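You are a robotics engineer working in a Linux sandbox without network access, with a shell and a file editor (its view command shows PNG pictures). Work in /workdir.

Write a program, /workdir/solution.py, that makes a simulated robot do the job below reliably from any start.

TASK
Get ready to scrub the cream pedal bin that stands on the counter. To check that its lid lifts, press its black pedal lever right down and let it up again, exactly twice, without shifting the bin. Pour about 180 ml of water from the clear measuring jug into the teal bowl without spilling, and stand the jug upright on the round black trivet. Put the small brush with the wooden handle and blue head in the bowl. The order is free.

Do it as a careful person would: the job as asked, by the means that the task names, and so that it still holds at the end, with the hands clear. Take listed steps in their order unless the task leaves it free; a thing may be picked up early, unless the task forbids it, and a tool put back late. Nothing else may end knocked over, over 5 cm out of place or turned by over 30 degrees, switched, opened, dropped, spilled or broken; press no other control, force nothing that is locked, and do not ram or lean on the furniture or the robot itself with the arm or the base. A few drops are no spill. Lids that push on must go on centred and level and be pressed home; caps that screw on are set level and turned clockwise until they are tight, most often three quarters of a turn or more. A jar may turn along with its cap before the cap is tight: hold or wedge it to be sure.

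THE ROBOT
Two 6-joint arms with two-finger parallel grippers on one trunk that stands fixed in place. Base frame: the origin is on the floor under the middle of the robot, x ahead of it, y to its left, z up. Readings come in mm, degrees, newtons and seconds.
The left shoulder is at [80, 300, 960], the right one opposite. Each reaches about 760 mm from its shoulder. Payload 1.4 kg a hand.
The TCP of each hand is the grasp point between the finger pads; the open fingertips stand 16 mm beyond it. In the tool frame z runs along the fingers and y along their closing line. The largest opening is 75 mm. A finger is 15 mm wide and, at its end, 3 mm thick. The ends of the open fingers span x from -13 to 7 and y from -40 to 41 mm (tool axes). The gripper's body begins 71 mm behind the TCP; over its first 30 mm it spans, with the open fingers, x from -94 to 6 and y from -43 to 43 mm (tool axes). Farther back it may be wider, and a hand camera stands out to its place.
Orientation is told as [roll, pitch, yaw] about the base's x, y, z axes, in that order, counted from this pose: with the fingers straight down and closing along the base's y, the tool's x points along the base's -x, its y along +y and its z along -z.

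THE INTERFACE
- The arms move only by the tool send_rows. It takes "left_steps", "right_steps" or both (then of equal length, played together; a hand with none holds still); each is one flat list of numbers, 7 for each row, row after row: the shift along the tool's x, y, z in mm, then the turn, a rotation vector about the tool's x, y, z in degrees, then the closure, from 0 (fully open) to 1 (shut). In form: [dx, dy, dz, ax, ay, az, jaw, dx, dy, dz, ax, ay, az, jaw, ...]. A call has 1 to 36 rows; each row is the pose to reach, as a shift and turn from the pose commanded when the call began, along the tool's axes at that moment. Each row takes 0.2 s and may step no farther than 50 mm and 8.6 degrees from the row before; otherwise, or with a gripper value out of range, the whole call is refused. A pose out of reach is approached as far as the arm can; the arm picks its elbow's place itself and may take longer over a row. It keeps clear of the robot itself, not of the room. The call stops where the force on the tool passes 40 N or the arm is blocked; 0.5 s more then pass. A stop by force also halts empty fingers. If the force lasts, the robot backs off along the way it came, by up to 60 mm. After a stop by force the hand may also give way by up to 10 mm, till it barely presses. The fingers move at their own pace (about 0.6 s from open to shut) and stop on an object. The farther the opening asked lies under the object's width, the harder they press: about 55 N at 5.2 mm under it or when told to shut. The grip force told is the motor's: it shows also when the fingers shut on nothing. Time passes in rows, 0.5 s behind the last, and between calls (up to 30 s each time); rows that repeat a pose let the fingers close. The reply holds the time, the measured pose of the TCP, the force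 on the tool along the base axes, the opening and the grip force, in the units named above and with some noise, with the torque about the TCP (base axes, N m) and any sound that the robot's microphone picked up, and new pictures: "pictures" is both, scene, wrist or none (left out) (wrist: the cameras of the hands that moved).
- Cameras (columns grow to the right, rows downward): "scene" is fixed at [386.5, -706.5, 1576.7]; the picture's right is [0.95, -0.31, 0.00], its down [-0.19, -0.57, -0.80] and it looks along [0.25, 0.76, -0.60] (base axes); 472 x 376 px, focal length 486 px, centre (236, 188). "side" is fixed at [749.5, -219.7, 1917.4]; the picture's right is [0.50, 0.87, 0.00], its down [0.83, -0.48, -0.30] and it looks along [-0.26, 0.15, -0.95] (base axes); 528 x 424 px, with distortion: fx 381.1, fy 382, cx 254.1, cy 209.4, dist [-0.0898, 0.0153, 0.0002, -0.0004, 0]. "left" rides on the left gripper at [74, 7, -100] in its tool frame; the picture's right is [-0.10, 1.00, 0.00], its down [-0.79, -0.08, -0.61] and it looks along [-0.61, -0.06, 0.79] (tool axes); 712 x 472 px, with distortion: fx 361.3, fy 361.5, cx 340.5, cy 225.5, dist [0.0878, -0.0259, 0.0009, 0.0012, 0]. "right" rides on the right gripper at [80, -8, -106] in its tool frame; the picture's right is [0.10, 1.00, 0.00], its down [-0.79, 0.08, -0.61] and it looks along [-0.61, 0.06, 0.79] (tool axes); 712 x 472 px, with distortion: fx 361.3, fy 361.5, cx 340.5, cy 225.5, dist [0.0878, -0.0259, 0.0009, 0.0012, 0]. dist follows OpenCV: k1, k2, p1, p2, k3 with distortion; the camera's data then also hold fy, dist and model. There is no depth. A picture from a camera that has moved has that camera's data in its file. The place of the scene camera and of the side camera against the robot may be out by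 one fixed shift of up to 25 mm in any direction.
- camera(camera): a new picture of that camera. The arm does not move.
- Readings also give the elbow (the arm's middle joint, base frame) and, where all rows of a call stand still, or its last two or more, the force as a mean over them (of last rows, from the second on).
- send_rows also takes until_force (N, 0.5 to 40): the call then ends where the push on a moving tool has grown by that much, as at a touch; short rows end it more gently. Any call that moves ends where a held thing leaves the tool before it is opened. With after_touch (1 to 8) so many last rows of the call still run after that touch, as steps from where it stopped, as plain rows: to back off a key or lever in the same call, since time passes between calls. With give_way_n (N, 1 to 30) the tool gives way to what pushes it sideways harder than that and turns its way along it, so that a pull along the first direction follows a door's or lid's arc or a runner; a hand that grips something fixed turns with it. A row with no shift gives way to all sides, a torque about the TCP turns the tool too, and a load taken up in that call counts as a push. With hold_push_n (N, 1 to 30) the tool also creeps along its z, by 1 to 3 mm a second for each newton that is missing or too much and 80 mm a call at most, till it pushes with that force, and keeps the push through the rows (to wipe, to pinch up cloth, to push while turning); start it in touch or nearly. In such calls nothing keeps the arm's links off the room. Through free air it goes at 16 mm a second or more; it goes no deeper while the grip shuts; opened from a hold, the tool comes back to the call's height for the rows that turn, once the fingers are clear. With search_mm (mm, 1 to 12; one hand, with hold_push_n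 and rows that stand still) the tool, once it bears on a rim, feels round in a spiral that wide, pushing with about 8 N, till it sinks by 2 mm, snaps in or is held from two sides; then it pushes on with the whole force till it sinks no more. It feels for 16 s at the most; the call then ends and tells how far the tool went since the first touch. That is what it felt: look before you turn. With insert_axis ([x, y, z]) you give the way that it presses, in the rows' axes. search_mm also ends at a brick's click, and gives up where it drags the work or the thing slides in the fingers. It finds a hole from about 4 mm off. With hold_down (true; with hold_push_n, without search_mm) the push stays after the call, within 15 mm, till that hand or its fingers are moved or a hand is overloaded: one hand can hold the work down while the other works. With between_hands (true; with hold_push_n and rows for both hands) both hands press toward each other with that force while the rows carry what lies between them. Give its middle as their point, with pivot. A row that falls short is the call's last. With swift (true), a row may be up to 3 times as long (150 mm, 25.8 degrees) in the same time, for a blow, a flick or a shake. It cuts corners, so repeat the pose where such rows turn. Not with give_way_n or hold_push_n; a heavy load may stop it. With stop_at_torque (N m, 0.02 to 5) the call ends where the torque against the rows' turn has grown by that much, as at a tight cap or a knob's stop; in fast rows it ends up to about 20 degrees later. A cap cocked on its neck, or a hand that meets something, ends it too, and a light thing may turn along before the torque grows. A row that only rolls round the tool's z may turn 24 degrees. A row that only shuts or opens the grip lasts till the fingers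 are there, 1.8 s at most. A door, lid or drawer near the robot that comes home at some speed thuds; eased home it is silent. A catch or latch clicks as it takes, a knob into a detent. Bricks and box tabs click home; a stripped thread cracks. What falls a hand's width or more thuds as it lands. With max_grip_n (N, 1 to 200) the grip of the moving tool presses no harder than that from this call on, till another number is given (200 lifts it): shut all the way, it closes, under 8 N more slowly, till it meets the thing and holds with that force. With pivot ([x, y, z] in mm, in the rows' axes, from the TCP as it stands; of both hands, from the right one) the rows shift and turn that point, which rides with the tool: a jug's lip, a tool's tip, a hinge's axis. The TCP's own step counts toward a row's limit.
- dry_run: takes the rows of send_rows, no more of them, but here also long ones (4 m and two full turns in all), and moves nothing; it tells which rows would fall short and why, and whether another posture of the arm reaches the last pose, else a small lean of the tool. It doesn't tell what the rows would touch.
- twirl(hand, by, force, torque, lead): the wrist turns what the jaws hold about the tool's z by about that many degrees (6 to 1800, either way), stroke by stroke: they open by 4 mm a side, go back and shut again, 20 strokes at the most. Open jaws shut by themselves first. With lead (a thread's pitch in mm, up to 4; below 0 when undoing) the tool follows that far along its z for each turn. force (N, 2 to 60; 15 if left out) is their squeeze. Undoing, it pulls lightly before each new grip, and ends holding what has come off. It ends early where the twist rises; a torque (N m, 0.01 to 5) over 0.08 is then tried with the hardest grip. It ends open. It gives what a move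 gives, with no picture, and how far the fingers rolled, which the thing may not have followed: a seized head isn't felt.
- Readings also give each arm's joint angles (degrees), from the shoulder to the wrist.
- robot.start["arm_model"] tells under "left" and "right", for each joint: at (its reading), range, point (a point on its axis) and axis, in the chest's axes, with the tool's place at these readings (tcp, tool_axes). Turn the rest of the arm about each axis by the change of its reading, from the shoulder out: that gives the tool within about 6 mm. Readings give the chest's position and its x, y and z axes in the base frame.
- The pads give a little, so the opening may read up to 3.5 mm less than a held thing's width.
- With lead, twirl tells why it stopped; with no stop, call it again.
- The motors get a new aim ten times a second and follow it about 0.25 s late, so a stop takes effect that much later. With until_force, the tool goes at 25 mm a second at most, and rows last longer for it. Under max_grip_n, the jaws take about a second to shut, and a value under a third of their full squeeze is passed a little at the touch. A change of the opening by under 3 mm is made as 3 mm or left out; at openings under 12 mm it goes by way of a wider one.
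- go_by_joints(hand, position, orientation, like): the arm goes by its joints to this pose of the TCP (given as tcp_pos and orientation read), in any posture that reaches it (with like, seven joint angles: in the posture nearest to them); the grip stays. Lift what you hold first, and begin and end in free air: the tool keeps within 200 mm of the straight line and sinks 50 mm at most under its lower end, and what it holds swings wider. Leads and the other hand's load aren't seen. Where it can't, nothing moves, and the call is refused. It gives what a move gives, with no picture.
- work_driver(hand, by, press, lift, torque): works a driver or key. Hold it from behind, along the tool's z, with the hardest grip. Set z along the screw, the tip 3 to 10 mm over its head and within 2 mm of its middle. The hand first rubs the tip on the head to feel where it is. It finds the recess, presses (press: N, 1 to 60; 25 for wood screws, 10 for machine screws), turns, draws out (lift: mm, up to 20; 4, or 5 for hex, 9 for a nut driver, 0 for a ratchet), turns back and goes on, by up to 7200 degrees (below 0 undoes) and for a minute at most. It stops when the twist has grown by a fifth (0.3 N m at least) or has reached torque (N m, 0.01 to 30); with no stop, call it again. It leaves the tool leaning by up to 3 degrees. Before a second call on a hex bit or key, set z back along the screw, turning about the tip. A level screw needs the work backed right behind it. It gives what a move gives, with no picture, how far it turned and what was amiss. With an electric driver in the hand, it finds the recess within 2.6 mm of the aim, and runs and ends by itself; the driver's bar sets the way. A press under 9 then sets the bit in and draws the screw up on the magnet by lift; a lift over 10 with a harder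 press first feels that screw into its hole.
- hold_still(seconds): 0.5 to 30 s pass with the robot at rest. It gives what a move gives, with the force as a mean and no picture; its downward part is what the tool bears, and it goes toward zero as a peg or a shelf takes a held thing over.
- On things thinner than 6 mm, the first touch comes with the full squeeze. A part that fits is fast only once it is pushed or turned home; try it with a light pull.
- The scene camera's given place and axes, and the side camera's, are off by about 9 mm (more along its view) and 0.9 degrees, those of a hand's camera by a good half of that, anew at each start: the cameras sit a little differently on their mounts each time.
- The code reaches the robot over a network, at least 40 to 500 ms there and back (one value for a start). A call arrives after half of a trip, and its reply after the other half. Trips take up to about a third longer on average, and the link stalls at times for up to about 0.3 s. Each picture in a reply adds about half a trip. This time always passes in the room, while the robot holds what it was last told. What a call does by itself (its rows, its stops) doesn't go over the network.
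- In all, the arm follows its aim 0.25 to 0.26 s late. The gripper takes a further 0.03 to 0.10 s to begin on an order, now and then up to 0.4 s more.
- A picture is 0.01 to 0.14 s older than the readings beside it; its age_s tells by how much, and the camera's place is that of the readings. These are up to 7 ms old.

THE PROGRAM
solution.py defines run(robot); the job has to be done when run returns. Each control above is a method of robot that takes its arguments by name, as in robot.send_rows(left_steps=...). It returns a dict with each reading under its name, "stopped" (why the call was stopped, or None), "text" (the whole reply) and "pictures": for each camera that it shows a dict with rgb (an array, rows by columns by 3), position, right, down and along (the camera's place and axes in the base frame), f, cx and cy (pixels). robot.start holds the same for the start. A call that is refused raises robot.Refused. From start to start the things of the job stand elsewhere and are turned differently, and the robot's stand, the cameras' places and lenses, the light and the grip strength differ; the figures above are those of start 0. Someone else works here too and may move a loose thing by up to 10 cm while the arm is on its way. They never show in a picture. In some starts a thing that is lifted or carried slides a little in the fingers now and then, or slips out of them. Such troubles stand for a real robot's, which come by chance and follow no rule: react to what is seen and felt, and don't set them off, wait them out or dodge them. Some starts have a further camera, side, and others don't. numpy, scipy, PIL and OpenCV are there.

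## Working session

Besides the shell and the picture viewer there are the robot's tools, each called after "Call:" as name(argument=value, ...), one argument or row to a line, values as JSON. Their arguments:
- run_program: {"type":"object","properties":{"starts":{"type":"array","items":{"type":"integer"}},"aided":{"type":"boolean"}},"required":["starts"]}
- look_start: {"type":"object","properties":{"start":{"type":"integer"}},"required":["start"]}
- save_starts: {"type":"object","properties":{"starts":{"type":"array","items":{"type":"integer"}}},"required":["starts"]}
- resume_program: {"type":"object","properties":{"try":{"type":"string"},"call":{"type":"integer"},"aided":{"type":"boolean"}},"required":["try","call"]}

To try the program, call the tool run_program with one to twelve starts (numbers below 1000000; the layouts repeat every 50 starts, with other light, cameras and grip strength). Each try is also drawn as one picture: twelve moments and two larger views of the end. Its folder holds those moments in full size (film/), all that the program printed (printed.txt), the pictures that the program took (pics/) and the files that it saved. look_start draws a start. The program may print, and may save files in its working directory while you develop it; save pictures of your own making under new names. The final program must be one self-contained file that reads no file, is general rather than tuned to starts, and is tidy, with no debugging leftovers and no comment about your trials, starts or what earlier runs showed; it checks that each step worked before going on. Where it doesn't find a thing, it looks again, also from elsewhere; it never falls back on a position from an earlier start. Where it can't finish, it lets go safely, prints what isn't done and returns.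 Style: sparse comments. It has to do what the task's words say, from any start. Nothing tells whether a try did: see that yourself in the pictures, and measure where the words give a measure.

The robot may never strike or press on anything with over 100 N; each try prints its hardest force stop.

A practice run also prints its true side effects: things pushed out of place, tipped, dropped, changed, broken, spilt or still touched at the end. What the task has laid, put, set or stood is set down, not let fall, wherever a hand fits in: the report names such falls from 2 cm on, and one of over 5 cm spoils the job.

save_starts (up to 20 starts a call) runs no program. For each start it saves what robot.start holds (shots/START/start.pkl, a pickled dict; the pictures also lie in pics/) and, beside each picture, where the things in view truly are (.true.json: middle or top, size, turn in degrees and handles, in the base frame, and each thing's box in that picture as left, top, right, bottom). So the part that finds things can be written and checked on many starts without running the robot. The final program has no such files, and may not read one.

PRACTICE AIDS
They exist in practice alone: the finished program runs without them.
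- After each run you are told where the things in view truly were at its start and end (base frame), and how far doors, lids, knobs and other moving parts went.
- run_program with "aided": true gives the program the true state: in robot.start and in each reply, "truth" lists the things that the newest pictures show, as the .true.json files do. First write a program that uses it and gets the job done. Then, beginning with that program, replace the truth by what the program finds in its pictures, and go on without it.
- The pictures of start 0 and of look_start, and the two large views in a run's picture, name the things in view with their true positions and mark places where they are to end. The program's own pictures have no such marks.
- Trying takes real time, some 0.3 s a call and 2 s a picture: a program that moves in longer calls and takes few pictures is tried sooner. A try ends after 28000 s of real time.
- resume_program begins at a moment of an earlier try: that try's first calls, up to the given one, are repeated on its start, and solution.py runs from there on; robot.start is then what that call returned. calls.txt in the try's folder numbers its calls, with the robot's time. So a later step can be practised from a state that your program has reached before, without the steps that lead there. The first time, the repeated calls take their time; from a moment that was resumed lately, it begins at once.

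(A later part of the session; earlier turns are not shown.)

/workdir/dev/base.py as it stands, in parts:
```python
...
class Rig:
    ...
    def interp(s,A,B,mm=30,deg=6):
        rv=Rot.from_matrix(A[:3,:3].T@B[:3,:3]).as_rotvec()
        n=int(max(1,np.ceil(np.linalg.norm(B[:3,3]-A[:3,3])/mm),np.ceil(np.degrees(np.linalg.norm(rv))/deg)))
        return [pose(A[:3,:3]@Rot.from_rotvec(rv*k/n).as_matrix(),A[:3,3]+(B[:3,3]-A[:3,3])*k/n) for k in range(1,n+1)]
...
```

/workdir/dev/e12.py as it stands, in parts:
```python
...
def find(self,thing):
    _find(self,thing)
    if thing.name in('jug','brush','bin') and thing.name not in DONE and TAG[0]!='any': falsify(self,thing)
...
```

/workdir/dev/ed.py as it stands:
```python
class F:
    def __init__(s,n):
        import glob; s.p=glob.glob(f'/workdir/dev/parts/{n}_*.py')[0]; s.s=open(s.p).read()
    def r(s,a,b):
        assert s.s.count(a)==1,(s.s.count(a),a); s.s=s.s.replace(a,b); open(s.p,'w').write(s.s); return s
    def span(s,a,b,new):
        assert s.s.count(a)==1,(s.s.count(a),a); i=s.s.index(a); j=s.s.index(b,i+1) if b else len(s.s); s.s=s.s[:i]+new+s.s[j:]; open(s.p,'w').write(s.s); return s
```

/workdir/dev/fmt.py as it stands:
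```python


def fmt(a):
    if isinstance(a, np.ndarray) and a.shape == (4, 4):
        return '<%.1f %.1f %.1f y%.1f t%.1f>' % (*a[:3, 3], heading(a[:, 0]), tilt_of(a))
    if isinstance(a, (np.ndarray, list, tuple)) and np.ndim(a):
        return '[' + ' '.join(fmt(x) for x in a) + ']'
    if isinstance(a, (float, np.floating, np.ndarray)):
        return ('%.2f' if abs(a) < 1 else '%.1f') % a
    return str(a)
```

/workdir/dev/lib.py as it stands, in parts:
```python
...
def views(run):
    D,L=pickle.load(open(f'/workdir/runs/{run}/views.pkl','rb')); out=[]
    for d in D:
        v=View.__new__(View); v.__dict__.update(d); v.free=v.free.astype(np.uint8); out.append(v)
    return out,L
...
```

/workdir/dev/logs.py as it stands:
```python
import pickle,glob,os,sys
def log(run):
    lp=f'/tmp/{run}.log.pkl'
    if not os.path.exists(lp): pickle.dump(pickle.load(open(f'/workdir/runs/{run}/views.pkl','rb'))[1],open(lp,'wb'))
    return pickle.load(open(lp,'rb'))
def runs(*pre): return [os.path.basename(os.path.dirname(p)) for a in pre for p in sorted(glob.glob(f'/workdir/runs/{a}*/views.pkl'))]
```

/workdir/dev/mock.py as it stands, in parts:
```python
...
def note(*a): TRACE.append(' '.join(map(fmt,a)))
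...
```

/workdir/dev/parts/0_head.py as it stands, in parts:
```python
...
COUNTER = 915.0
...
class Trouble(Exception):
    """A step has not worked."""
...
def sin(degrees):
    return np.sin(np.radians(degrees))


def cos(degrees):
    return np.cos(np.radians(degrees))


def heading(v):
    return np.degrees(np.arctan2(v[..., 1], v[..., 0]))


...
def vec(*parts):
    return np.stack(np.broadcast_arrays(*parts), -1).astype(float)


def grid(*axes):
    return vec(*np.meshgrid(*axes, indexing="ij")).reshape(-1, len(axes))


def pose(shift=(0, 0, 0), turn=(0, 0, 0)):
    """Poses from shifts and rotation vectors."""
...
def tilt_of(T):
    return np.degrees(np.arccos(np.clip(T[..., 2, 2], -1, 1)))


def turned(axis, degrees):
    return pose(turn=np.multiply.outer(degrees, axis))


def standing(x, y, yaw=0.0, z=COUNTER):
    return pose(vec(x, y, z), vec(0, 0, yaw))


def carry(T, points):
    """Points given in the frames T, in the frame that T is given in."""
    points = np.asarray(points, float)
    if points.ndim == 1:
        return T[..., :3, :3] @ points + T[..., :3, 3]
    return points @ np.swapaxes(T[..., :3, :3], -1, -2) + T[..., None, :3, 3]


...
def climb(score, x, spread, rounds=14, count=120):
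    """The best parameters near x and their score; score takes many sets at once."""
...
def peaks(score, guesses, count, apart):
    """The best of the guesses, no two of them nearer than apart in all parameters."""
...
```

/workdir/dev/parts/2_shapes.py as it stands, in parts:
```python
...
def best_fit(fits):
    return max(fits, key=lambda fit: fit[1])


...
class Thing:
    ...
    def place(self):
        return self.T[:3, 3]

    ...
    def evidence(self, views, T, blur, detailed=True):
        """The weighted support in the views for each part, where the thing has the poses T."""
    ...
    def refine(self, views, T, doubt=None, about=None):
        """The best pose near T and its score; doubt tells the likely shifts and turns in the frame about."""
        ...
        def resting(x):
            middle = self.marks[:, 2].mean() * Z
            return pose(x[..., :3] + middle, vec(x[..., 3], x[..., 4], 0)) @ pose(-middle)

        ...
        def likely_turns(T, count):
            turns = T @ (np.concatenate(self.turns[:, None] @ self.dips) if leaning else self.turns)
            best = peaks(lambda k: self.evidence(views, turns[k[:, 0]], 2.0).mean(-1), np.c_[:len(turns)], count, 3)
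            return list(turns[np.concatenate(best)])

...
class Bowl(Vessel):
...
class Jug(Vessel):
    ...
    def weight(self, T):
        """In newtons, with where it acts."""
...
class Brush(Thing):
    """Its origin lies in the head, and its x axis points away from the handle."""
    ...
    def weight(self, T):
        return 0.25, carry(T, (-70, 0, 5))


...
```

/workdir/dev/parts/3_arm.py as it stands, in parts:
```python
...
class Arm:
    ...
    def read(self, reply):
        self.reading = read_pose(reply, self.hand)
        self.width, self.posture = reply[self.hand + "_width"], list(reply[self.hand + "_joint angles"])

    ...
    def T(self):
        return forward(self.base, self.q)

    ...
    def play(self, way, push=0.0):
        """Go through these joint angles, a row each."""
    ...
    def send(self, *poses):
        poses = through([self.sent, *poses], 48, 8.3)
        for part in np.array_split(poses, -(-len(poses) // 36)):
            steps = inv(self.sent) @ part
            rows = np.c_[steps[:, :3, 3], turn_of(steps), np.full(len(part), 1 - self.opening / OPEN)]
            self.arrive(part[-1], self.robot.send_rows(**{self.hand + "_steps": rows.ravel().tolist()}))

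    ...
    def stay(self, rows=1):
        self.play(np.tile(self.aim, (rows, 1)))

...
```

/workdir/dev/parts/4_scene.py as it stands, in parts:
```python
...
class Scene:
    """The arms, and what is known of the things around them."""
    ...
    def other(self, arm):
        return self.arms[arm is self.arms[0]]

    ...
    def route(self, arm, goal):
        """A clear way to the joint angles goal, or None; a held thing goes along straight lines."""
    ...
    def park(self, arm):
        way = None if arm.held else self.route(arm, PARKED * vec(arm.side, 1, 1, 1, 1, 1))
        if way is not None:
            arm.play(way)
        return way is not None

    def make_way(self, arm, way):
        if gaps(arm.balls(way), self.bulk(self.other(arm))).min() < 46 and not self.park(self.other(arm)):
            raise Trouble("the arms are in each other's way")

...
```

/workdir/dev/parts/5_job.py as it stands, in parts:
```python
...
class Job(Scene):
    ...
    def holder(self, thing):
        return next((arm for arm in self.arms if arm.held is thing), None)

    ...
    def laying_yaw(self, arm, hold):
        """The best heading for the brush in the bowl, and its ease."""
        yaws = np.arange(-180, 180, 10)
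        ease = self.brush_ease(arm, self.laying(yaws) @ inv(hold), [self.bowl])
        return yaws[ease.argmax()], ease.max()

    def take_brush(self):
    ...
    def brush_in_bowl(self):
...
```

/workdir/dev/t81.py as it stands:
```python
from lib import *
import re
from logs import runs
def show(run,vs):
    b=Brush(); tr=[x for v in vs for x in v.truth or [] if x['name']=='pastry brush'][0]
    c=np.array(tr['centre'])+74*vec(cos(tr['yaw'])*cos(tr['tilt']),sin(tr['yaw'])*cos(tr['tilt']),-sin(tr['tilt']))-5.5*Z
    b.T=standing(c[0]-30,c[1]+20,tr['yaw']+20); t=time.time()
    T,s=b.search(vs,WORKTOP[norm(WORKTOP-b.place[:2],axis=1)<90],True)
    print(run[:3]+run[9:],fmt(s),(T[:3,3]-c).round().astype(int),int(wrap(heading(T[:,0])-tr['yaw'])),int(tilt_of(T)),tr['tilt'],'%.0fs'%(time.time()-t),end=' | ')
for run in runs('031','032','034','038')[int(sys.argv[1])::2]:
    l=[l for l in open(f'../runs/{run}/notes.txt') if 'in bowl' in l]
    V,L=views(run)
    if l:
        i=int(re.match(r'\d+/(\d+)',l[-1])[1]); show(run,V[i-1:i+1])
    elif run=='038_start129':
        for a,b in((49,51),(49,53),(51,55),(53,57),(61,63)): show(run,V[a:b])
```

```bash
cd /workdir/dev && python - <<'E'
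from ed import F
F(2).r('''    dips, leanings = turned(Y, np.arange(-40, 45, 4)), grid(COUNTER + np.arange(0, 100, 11), 0, 0)
''','')
F(2).r('''    turns, dips = turned(Z, np.arange(0, 360, 4)), turned(Y, [0])
    leanings = grid(COUNTER + vec(3, 15), *[(-12, -6, 0, 6, 12)] * 2)
''','''    turns = turned(Z, np.arange(0, 360, 4))
''')
F(2).span("        def likely_turns(T, count):","        if len(views) == 1:",'''        before = [] if self.T is None else [self.T]
        fits = [self.refine(views, T) for T in before]
        rests = grid(COUNTER + vec(3, 15), *[(-12, -6, 0, 6, 12)] * 2) if leaning else [(self.floor, 0, 0)]
        for start in peaks(body_fit, np.array([(*place, *rest) for place in places for rest in rests]), 3, 25):
            spot = resting(climb(body_fit, start, (4, 4, *leaning * vec(4, 2, 2)), 5, 80 if leaning else 40)[0])
            fits += [self.refine(views, spot @ turned(Z, heading(T[:, 0]))) for T in before]
            fits += self.likeliest(views, spot @ self.turns, 1)
        fits += self.likeliest(views, best_fit(fits)[0] @ self.turns, 4)
''')
F(2).r('''    def search(self, views, places, leaning=False):
        """The best pose over''','''    def likeliest(self, views, poses, count, doubt=None):
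        """The best few of many poses, refined and with their scores."""
        best = peaks(lambda k: self.evidence(views, poses[k[:, 0]], 2.0).mean(-1), np.c_[:len(poses)], count, 3)
        return [self.refine(views, poses[k], doubt) for k, in best]

    def search(self, views, places, leaning=False):
        """The best pose over''')
F(2).r('''    def weight(self, T):
        return 0.25, carry(T, (-70, 0, 5))
''','''    def weight(self, T):
        return 0.25, carry(T, self.MIDDLE)

    def search_bowl(self, views, bowl):
        """The best pose in which it rests in, on or against the bowl, and its score."""
        x, y = grid(np.arange(-160, 161, 8), np.arange(-75, 76, 6)).T
        along, dips = np.arange(-100, 101, 4), np.c_[-40:41]
        radii = np.hypot(x[:, None, None] + along * cos(dips), y[:, None, None])
        heights = (np.interp(radii, (*bowl.RADII, 79), (*bowl.HEIGHTS, 66), right=0) + along * sin(dips)).max(-1)
        rests = pose(vec(x, y, heights.min(1) + 2), dips[heights.argmin(1)] * Y) @ pose(-self.MIDDLE)
        turns = standing(*bowl.place[:2], heading(self.T[:, 0]) + np.c_[-72:73:3])
        return best_fit(self.likeliest(views, np.concatenate(turns @ rests), 8, vec(2, 2, 2, 2, 1, 1)))
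''')
F(2).r("    TIP = vec(27, 0, 0)\n","    TIP, MIDDLE = vec(27, 0, 0), vec(-74, 0, 0)\n")
E
sed -i 's/T,s=b.search(vs,WORKTOP.*/T,s=b.search_bowl(vs,BOWL)/' t81.py
python - <<'E'
s=open('t81.py').read()
s=s.replace("    V,L=views(run)\n","    V,L=views(run); BOWL=Bowl(); BOWL.T=standing(*map(float,re.findall(r'find bowl <(\\S+) (\\S+)',open(f'../runs/{run}/notes.txt').read())[-1]))\n")
open('t81.py','w').write(s)
E
(OMP_NUM_THREADS=1 python t81.py 0 >/tmp/o0 & OMP_NUM_THREADS=1 python t81.py 1 >/tmp/o1; wait); cat /tmp/o0 /tmp/o1
```

```text
03161 0.40 [-4  6  0] 0 21 21 3s | 03163 0.37 [-5  8  2] 0 21 23 3s | 03165 0.39 [-11   3   1] 0 22 23 3s | 03168 0.38 [-2 -3  1] 0 19 20 3s | 032118 0.31 [154 -65 -21] 8 25 19 3s | 03270 0.31 [163 -93 -11] 4 26 31 3s | 03272 0.41 [10 -3  1] 0 19 20 4s | 034155 0.34 [-2 -3  0] 0 20 20 4s | 03467 0.36 [-7  1 -1] 0 19 20 4s | 03475 0.41 [0 5 0] 0 18 19 4s | 03478 0.40 [ 2 -3  0] 0 19 20 4s | 038113 0.35 [-7  7  1] 0 23 23 4s | 038126 0.41 [-10  -3   3] 0 23 24 3s | 038129 0.33 [-8  1  0] 0 30 29 3s | 038129 0.31 [-8  2  0] 0 29 29 7s | 038129 0.31 [-7  4  0] 1 29 29 7s | 038129 0.27 [-8  1  0] -1 28 29 7s | 038129 0.27 [-25  24   9] 59 32 29 4s | 038205 0.38 [ 0 -3  0] 0 19 20 4s | 03162 0.39 [-8  0  1] 0 20 20 3s | 03164 0.39 [-6  0 -2] 0 24 24 4s | 03166 0.40 [-10   4  -1] 0 20 21 3s | 03169 0.30 [158 -48 -21] 23 24 20 3s | 032108 0.40 [-1 -6  0] 0 19 20 3s | 032124 0.39 [-6 -2  0] 0 21 21 3s | 03271 0.40 [-18   3  -1] 0 21 21 4s | 03273 0.41 [-4 -4  0] 0 20 21 4s | 034158 0.39 [-2 -5  0] 0 20 20 4s | 03474 0.38 [-5 -1  0] 0 19 19 4s | 03476 0.41 [-10  -4   4] 0 23 24 4s | 03479 0.39 [-10   0   0] 0 19 20 4s | 038117 0.37 [-10  -1  -1] 0 20 20 4s | 038127 0.40 [6 8 0] 0 19 20 3s | 038153 0.39 [-9  2 -2] 0 20 20 4s | 038224 0.39 [-6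  0 -1] 0 19 20 4s | 
```

```bash
cd /workdir/dev && python - <<'E'
from ed import F
F(2).r('''        turns = standing(*bowl.place[:2], heading(self.T[:, 0]) + np.c_[-72:73:3])
        return best_fit(self.likeliest(views, np.concatenate(turns @ rests), 8, vec(2, 2, 2, 2, 1, 1)))
''','''        poses = np.concatenate(standing(*bowl.place[:2], heading(self.T[:, 0]) + np.c_[-72:73:3]) @ rests)
        near = norm((carry(poses, self.MIDDLE) - carry(self.T, self.MIDDLE))[:, :2], axis=1) < 70
        return best_fit(self.likeliest(views, poses[near], 12, vec(2, 2, 2, 2, 1, 1)))
''')
F(2).r("rests in, on or against the bowl, and its score","rests in, on or against the bowl near where it was let go, and its score")
F(4).r('''                T, score = leaning if leaning[1] > score + 0.05 else (T, score)
''','''                if thing is self.brush and norm(around[:3, 3] - self.bowl.place) < 200:
                    leaning = best_fit([leaning, thing.search_bowl(views[-4:], self.bowl)])
                    note("on bowl", thing.name, *leaning, score)
                T, score = leaning if leaning[1] > score + 0.05 else (T, score)
''')
F(5).span("    def brush_in_bowl(self):","        yaw, ease = self.laying_yaw(arm, arm.hold)",'''    def brush_in_bowl(self):
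        self.find(self.brush)
        low_end = min(carry(self.brush.T, Brush.marks), key=lambda mark: mark[2])
        note("in bowl", "brush", self.brush.T, low_end - self.bowl.place)
        return tilt_of(self.brush.T) > 8 and norm(low_end - self.bowl.place - 20 * Z) < 65

    def lay_brush(self):
        brush, bowl = self.brush, self.bowl
        self.find(bowl)
        if not self.holder(brush) and self.brush_in_bowl():
            return
        arm = self.holder(brush) or self.take_brush()
''')
F(5).r('''        brush = self.brush
        self.find(brush)
        options = []
''','''        brush, options = self.brush, []
''')
E
(OMP_NUM_THREADS=1 python t81.py 0 >/tmp/o0 & OMP_NUM_THREADS=1 python t81.py 1 >/tmp/o1; wait); cat /tmp/o0 /tmp/o1; cat e12.py; cat s.py build.sh
```

```text
03161 0.40 [-4  6  0] 0 21 21 2s | 03163 0.37 [-5  8  2] 0 21 23 2s | 03165 0.39 [-11   3   1] 0 22 23 2s | 03168 0.38 [-2 -3  1] 0 19 20 2s | 032118 0.41 [ 0 -2  0] 0 18 19 2s | 03270 0.30 [-7  5  4] 0 32 31 2s | 03272 0.41 [10 -3  1] 0 19 20 2s | 034155 0.34 [-2 -3  0] 0 20 20 2s | 03467 0.36 [-7  1 -1] 0 19 20 2s | 03475 0.41 [0 5 0] 0 18 19 2s | 03478 0.40 [ 2 -3  0] 0 19 20 2s | 038113 0.35 [-7  7  1] 0 23 23 2s | 038126 0.41 [-10  -3   3] 0 24 24 2s | 038129 0.33 [-8  1  0] 0 30 29 2s | 038129 0.31 [-8  2  0] 1 29 29 3s | 038129 0.31 [-7  3  0] 1 28 29 4s | 038129 0.27 [-8  1  0] -1 28 29 4s | 038129 0.33 [-11   2   2] 0 31 29 2s | 038205 0.38 [ 0 -3  0] 0 19 20 2s | 03162 0.39 [-8  0  1] 0 20 20 3s | 03164 0.39 [-6  0 -2] 0 24 24 2s | 03166 0.40 [-10   4  -1] 0 20 21 2s | 03169 0.40 [-11  -1   0] 0 19 20 2s | 032108 0.40 [-1 -6  0] 0 19 20 2s | 032124 0.39 [-6 -2  0] 0 21 21 2s | 03271 0.40 [-18   3  -1] 0 21 21 2s | 03273 0.41 [-4 -4  0] 0 20 21 2s | 034158 0.39 [-2 -5  0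] 0 20 20 2s | 03474 0.38 [-5 -1  0] 0 19 19 2s | 03476 0.41 [-10  -4   4] 0 23 24 2s | 03479 0.39 [-10   0   0] 0 19 20 2s | 038117 0.37 [-10  -1  -1] 0 20 20 2s | 038127 0.40 [6 8 0] 0 19 20 2s | 038153 0.39 [-9  2 -2] 0 20 20 2s | 038224 0.39 [-6  0 -1] 0 19 20 2s | 
# ---- experiment: falsify the program's belief once per thing, to exercise the re-looking
_find=Scene.find; _confirm=Scene.confirm; _survey=Scene.survey; DONE=set()
def falsify(self,thing):
    DONE.add(thing.name); r=np.random.default_rng(int(abs(self.arms[0].offset[5])*1e4)+len(DONE)); oth=self.solids([thing])
    for i in range(999):
        a=r.uniform(0,360); T=pose(r.uniform(25,95)*vec(cos(a),sin(a),0))@thing.T
        P=np.array([(*carry(T,(x,y,0))[:2],COUNTER,rad) for x,y,rad,h in thing.solids])
        if (outside(P[:,:3],oth)-P[:,3]).min()>0 and (P[:,0]-P[:,3]).min()>self.edge and T[0,3]<(660 if thing is self.bowl else 760): break
    note('FALSIFY TROUBLE',thing.name,(T-thing.T)[:3,3]); thing.T=T; thing.views=[]
def find(self,thing):
    _find(self,thing)
    if thing.name in('jug','brush','bin') and thing.name not in DONE and TAG[0]!='any': falsify(self,thing)
def confirm(self,thing,view):
    T=_confirm(self,thing,view)
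    if thing.name=='bowl' and 'bowl' not in DONE: falsify(self,thing); return thing.T
    return T
_stand=Job.stand_jug
def stand(self):
    if 'trivet' not in DONE: falsify(self,self.trivet)
    _stand(self)
Scene.find=find; Scene.confirm=confirm; Job.stand_jug=stand
import re,sys,glob,os
for d in sorted(sum((glob.glob('/workdir/runs/'+a+'*') for a in sys.argv[1:]),[])):
    N=open(d+'/notes.txt').read(); S={}
    for m in re.finditer(r'^\S+ (survey|find|confirm|hold) (\w+) <.*?> (\S+)',N,re.M): S.setdefault(m[1][0]+m[2],[]).append(float(m[3]))
    w=re.findall(r'\d water (\w)\w+ (\S+) \S+ (\S+)',N)
    print('==',os.path.basename(d),' '.join(f'{a}{float(b):.0f}({c[1:]})' for a,b,c in w),'tilts',*[f'{a}/{b}' for a,b in re.findall(r'tilt jug <.*? t(\S+)>.*?(?:TRUE<.* t(\d+)>)? *$',N,re.M)],'bear',*[f'{float(z):.0f}' for z in re.findall(r'bear .*?\] \[\S+ \S+ (\S+)\]',N)],'inbowl',*re.findall(r'in bowl brush <.*?> (\S+)',N),'low:',*[f'{k}{min(v)}' for k,v in S.items() if min(v)<.29],*re.findall(r'cpu.*',N))
    L=N.splitlines()
    for i,l in enumerate(L):
        if re.search('TROUBLE|STOPPED|REFUSED|SOUND',l): print('    ',l[:140])
        if 'SLID' in l: print('     SLID',re.sub(r'<.*?> ','',L[i-1],count=1)[:130])
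    print(open(d+'/printed.txt').read()[-600:],end='')
cd /workdir/dev; cat parts/*.py $1 fmt.py spy.py > ../solution.py; python -c "import sys; sys.path.insert(0,'..'); sys.dont_write_bytecode=True; import solution"
```

```bash
cd /workdir/dev && cat > e14.py <<'E'
# ---- experiment: open the fingers briefly mid-carry, to exercise the recovery
LEFT={'pouring':1,'standing':2,'putting':3}
def travel(self,arm,goal):
    self.make_way(arm, goal)
    way = self.route(arm, goal)
    if way is None and self.park(self.other(arm)): way = self.route(arm, goal)
    if way is None: raise Trouble(f"the {arm.hand} arm finds no clear way")
    if arm.held and LEFT.get(TAG[0],0)>0 and len(way)>3:
        n=LEFT[TAG[0]]; LEFT[TAG[0]]-=1; r=np.random.default_rng(int(abs(self.arms[0].offset[5])*1e4)+len(LOG)).random()
        f=r if arm.held is self.jug else {3:.1,2:.3,1:.45}[n]+.3*r; k=max(1,min(int(f*len(way)),len(way)-2))
        arm.play(way[:k]); note('INJECT TROUBLE',arm.held.name,f)
        arm.opening=arm.width+9; arm.send(arm.sent,arm.sent); arm.opening=0; arm.send(*[arm.sent]*4); note('AFTER TROUBLE',arm.held.name,arm.width); arm.stay(); way=way[k:]
    arm.play(way)
Scene.travel=travel
Job.try_pedal=lambda self: None
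E
sh build.sh e14.py && python mock.py "range(0,30,5)" "[0]" 2>&1 | tail -12
```

```text
0 0  ['take_jug [-127.1 -26.0 -135.7 17.7]'] set() 1s 308 shown 1.1 route 0 [] ['lf.take_jug()\n                              ~~~~~~~~~~~~~^^\n  File "/workdir/dev/parts/5_job.py", line 163, in take_jug\n    self.check_hold(arm)\n    ~~~~~~~~~~~~~~~^^^^^\n  File "/workdir/dev/parts/5_job.py", line 54, in check_hold\n    hold = arm.held.in_hand(arm.adopt(arm.picture()), arm.T, arm.first_hold, arm.hold)\n                                      ~~~~~~~~~~~^^\n  File "/workdir/dev/parts/3_arm.py", line 180, in picture\n    view = View(self.robot.camera(camera=self.hand)["pictures"][self.hand])\n                ^^^^^^^^^^^^^^^^^\nAttributeError: \'MockRobot\' object has no attribute \'camera\'\n']
5 0  ['take_jug [-26.0 -126.6 17.7 -135.8]'] set() 1s 304 shown 1.1 route 0 [] ['lf.take_jug()\n                              ~~~~~~~~~~~~~^^\n  File "/workdir/dev/parts/5_job.py", line 163, in take_jug\n    self.check_hold(arm)\n    ~~~~~~~~~~~~~~~^^^^^\n  File "/workdir/dev/parts/5_job.py", line 54, in check_hold\n    hold = arm.held.in_hand(arm.adopt(arm.picture()), arm.T, arm.first_hold, arm.hold)\n                                      ~~~~~~~~~~~^^\n  File "/workdir/dev/parts/3_arm.py", line 180, in picture\n    view = View(self.robot.camera(camera=self.hand)["pictures"][self.hand])\n                ^^^^^^^^^^^^^^^^^\nAttributeError: \'MockRobot\' object has no attribute \'camera\'\n']
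10 0  ['take_jug [-127.4 -26.0 -138.4 17.7]'] set() 1s 322 shown 1.2 route 0 [] ['lf.take_jug()\n                              ~~~~~~~~~~~~~^^\n  File "/workdir/dev/parts/5_job.py", line 163, in take_jug\n    self.check_hold(arm)\n    ~~~~~~~~~~~~~~~^^^^^\n  File "/workdir/dev/parts/5_job.py", line 54, in check_hold\n    hold = arm.held.in_hand(arm.adopt(arm.picture()), arm.T, arm.first_hold, arm.hold)\n                                      ~~~~~~~~~~~^^\n  File "/workdir/dev/parts/3_arm.py", line 180, in picture\n    view = View(self.robot.camera(camera=self.hand)["pictures"][self.hand])\n                ^^^^^^^^^^^^^^^^^\nAttributeError: \'MockRobot\' object has no attribute \'camera\'\n']
15 0  ['take_jug [-127.0 -26.0 -135.8 17.7]'] set() 1s 305 shown 1.1 route 0 [] ['lf.take_jug()\n                              ~~~~~~~~~~~~~^^\n  File "/workdir/dev/parts/5_job.py", line 163, in take_jug\n    self.check_hold(arm)\n    ~~~~~~~~~~~~~~~^^^^^\n  File "/workdir/dev/parts/5_job.py", line 54, in check_hold\n    hold = arm.held.in_hand(arm.adopt(arm.picture()), arm.T, arm.first_hold, arm.hold)\n                                      ~~~~~~~~~~~^^\n  File "/workdir/dev/parts/3_arm.py", line 180, in picture\n    view = View(self.robot.camera(camera=self.hand)["pictures"][self.hand])\n                ^^^^^^^^^^^^^^^^^\nAttributeError: \'MockRobot\' object has no attribute \'camera\'\n']
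20 0  ['take_jug [-127.2 -26.0 -137.1 17.7]'] set() 1s 308 shown 1.1 route 0 [] ['lf.take_jug()\n                              ~~~~~~~~~~~~~^^\n  File "/workdir/dev/parts/5_job.py", line 163, in take_jug\n    self.check_hold(arm)\n    ~~~~~~~~~~~~~~~^^^^^\n  File "/workdir/dev/parts/5_job.py", line 54, in check_hold\n    hold = arm.held.in_hand(arm.adopt(arm.picture()), arm.T, arm.first_hold, arm.hold)\n                                      ~~~~~~~~~~~^^\n  File "/workdir/dev/parts/3_arm.py", line 180, in picture\n    view = View(self.robot.camera(camera=self.hand)["pictures"][self.hand])\n                ^^^^^^^^^^^^^^^^^\nAttributeError: \'MockRobot\' object has no attribute \'camera\'\n']
25 0  ['take_jug [-127.4 -26.0 -138.4 17.7]'] set() 1s 325 shown 1.1 route 0 [] ['lf.take_jug()\n                              ~~~~~~~~~~~~~^^\n  File "/workdir/dev/parts/5_job.py", line 163, in take_jug\n    self.check_hold(arm)\n    ~~~~~~~~~~~~~~~^^^^^\n  File "/workdir/dev/parts/5_job.py", line 54, in check_hold\n    hold = arm.held.in_hand(arm.adopt(arm.picture()), arm.T, arm.first_hold, arm.hold)\n                                      ~~~~~~~~~~~^^\n  File "/workdir/dev/parts/3_arm.py", line 180, in picture\n    view = View(self.robot.camera(camera=self.hand)["pictures"][self.hand])\n                ^^^^^^^^^^^^^^^^^\nAttributeError: \'MockRobot\' object has no attribute \'camera\'\n']
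```

```bash
cd /workdir/dev && grep -n "in_hand\|brush_in_bowl\|def look\|def find" mock.py | cut -c1-220
```

```text
25:def look(self,arm,anchored=True):
31:Thing.in_hand=lambda s,*a:None
```

```bash
cd /workdir/dev && sed -i 's/^Thing.in_hand=lambda s,\*a:None/Job.check_hold=lambda s,*a:False/' mock.py && python mock.py "range(0,30,5)" "[0]" 2>&1 | tail -12 | cut -c1-300
```

```text
0 0  ['lay 30 38.1', 'take_brush right 37.8 -135.0 55.0 True', 'take_jug [-127.1 -26.0 -135.7 17.7]'] {'50.0', '21.4'} 2s 775 shown 0.57 route 7 [] ['The bowl holds about 180 ml.']
5 0  ['lay -30 42.5', 'take_brush left 37.2 -135.0 55.0 True', 'take_jug [-26.0 -126.6 17.7 -135.8]'] {'49.7', '34.2'} 2s 816 shown -0.55 route 27 [] ['The bowl holds about 180 ml.']
10 0  ['lay -30 21.7', 'take_brush left 21.7 -135.0 40.0 True', 'take_jug [-127.4 -26.0 -138.4 17.7]'] {'43.0', '50.0'} 2s 791 shown 0.53 route 1 [] ['The bowl holds about 180 ml.']
15 0  ['lay -30 42.5', 'take_brush left 38.3 -135.0 55.0 True', 'take_jug [-127.0 -26.0 -135.8 17.7]'] {'28.1', '49.7'} 2s 803 shown 0.49 route 14 [] ['The bowl holds about 180 ml.']
20 0  ['lay -30 26.0', 'take_brush left 26.0 -135.0 45.0 True', 'take_jug [-127.2 -26.0 -137.1 17.7]'] {'50.0', '41.8'} 2s 764 shown 0.5 route 9 [] ['The bowl holds about 180 ml.']
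25 0  ['lay -30 21.7', 'take_brush left 21.7 -135.0 40.0 True', 'take_jug [-127.4 -26.0 -138.4 17.7]'] {'43.0', '50.0'} 2s 849 shown 0.53 route 6 [] ['The bowl holds about 180 ml.']
```

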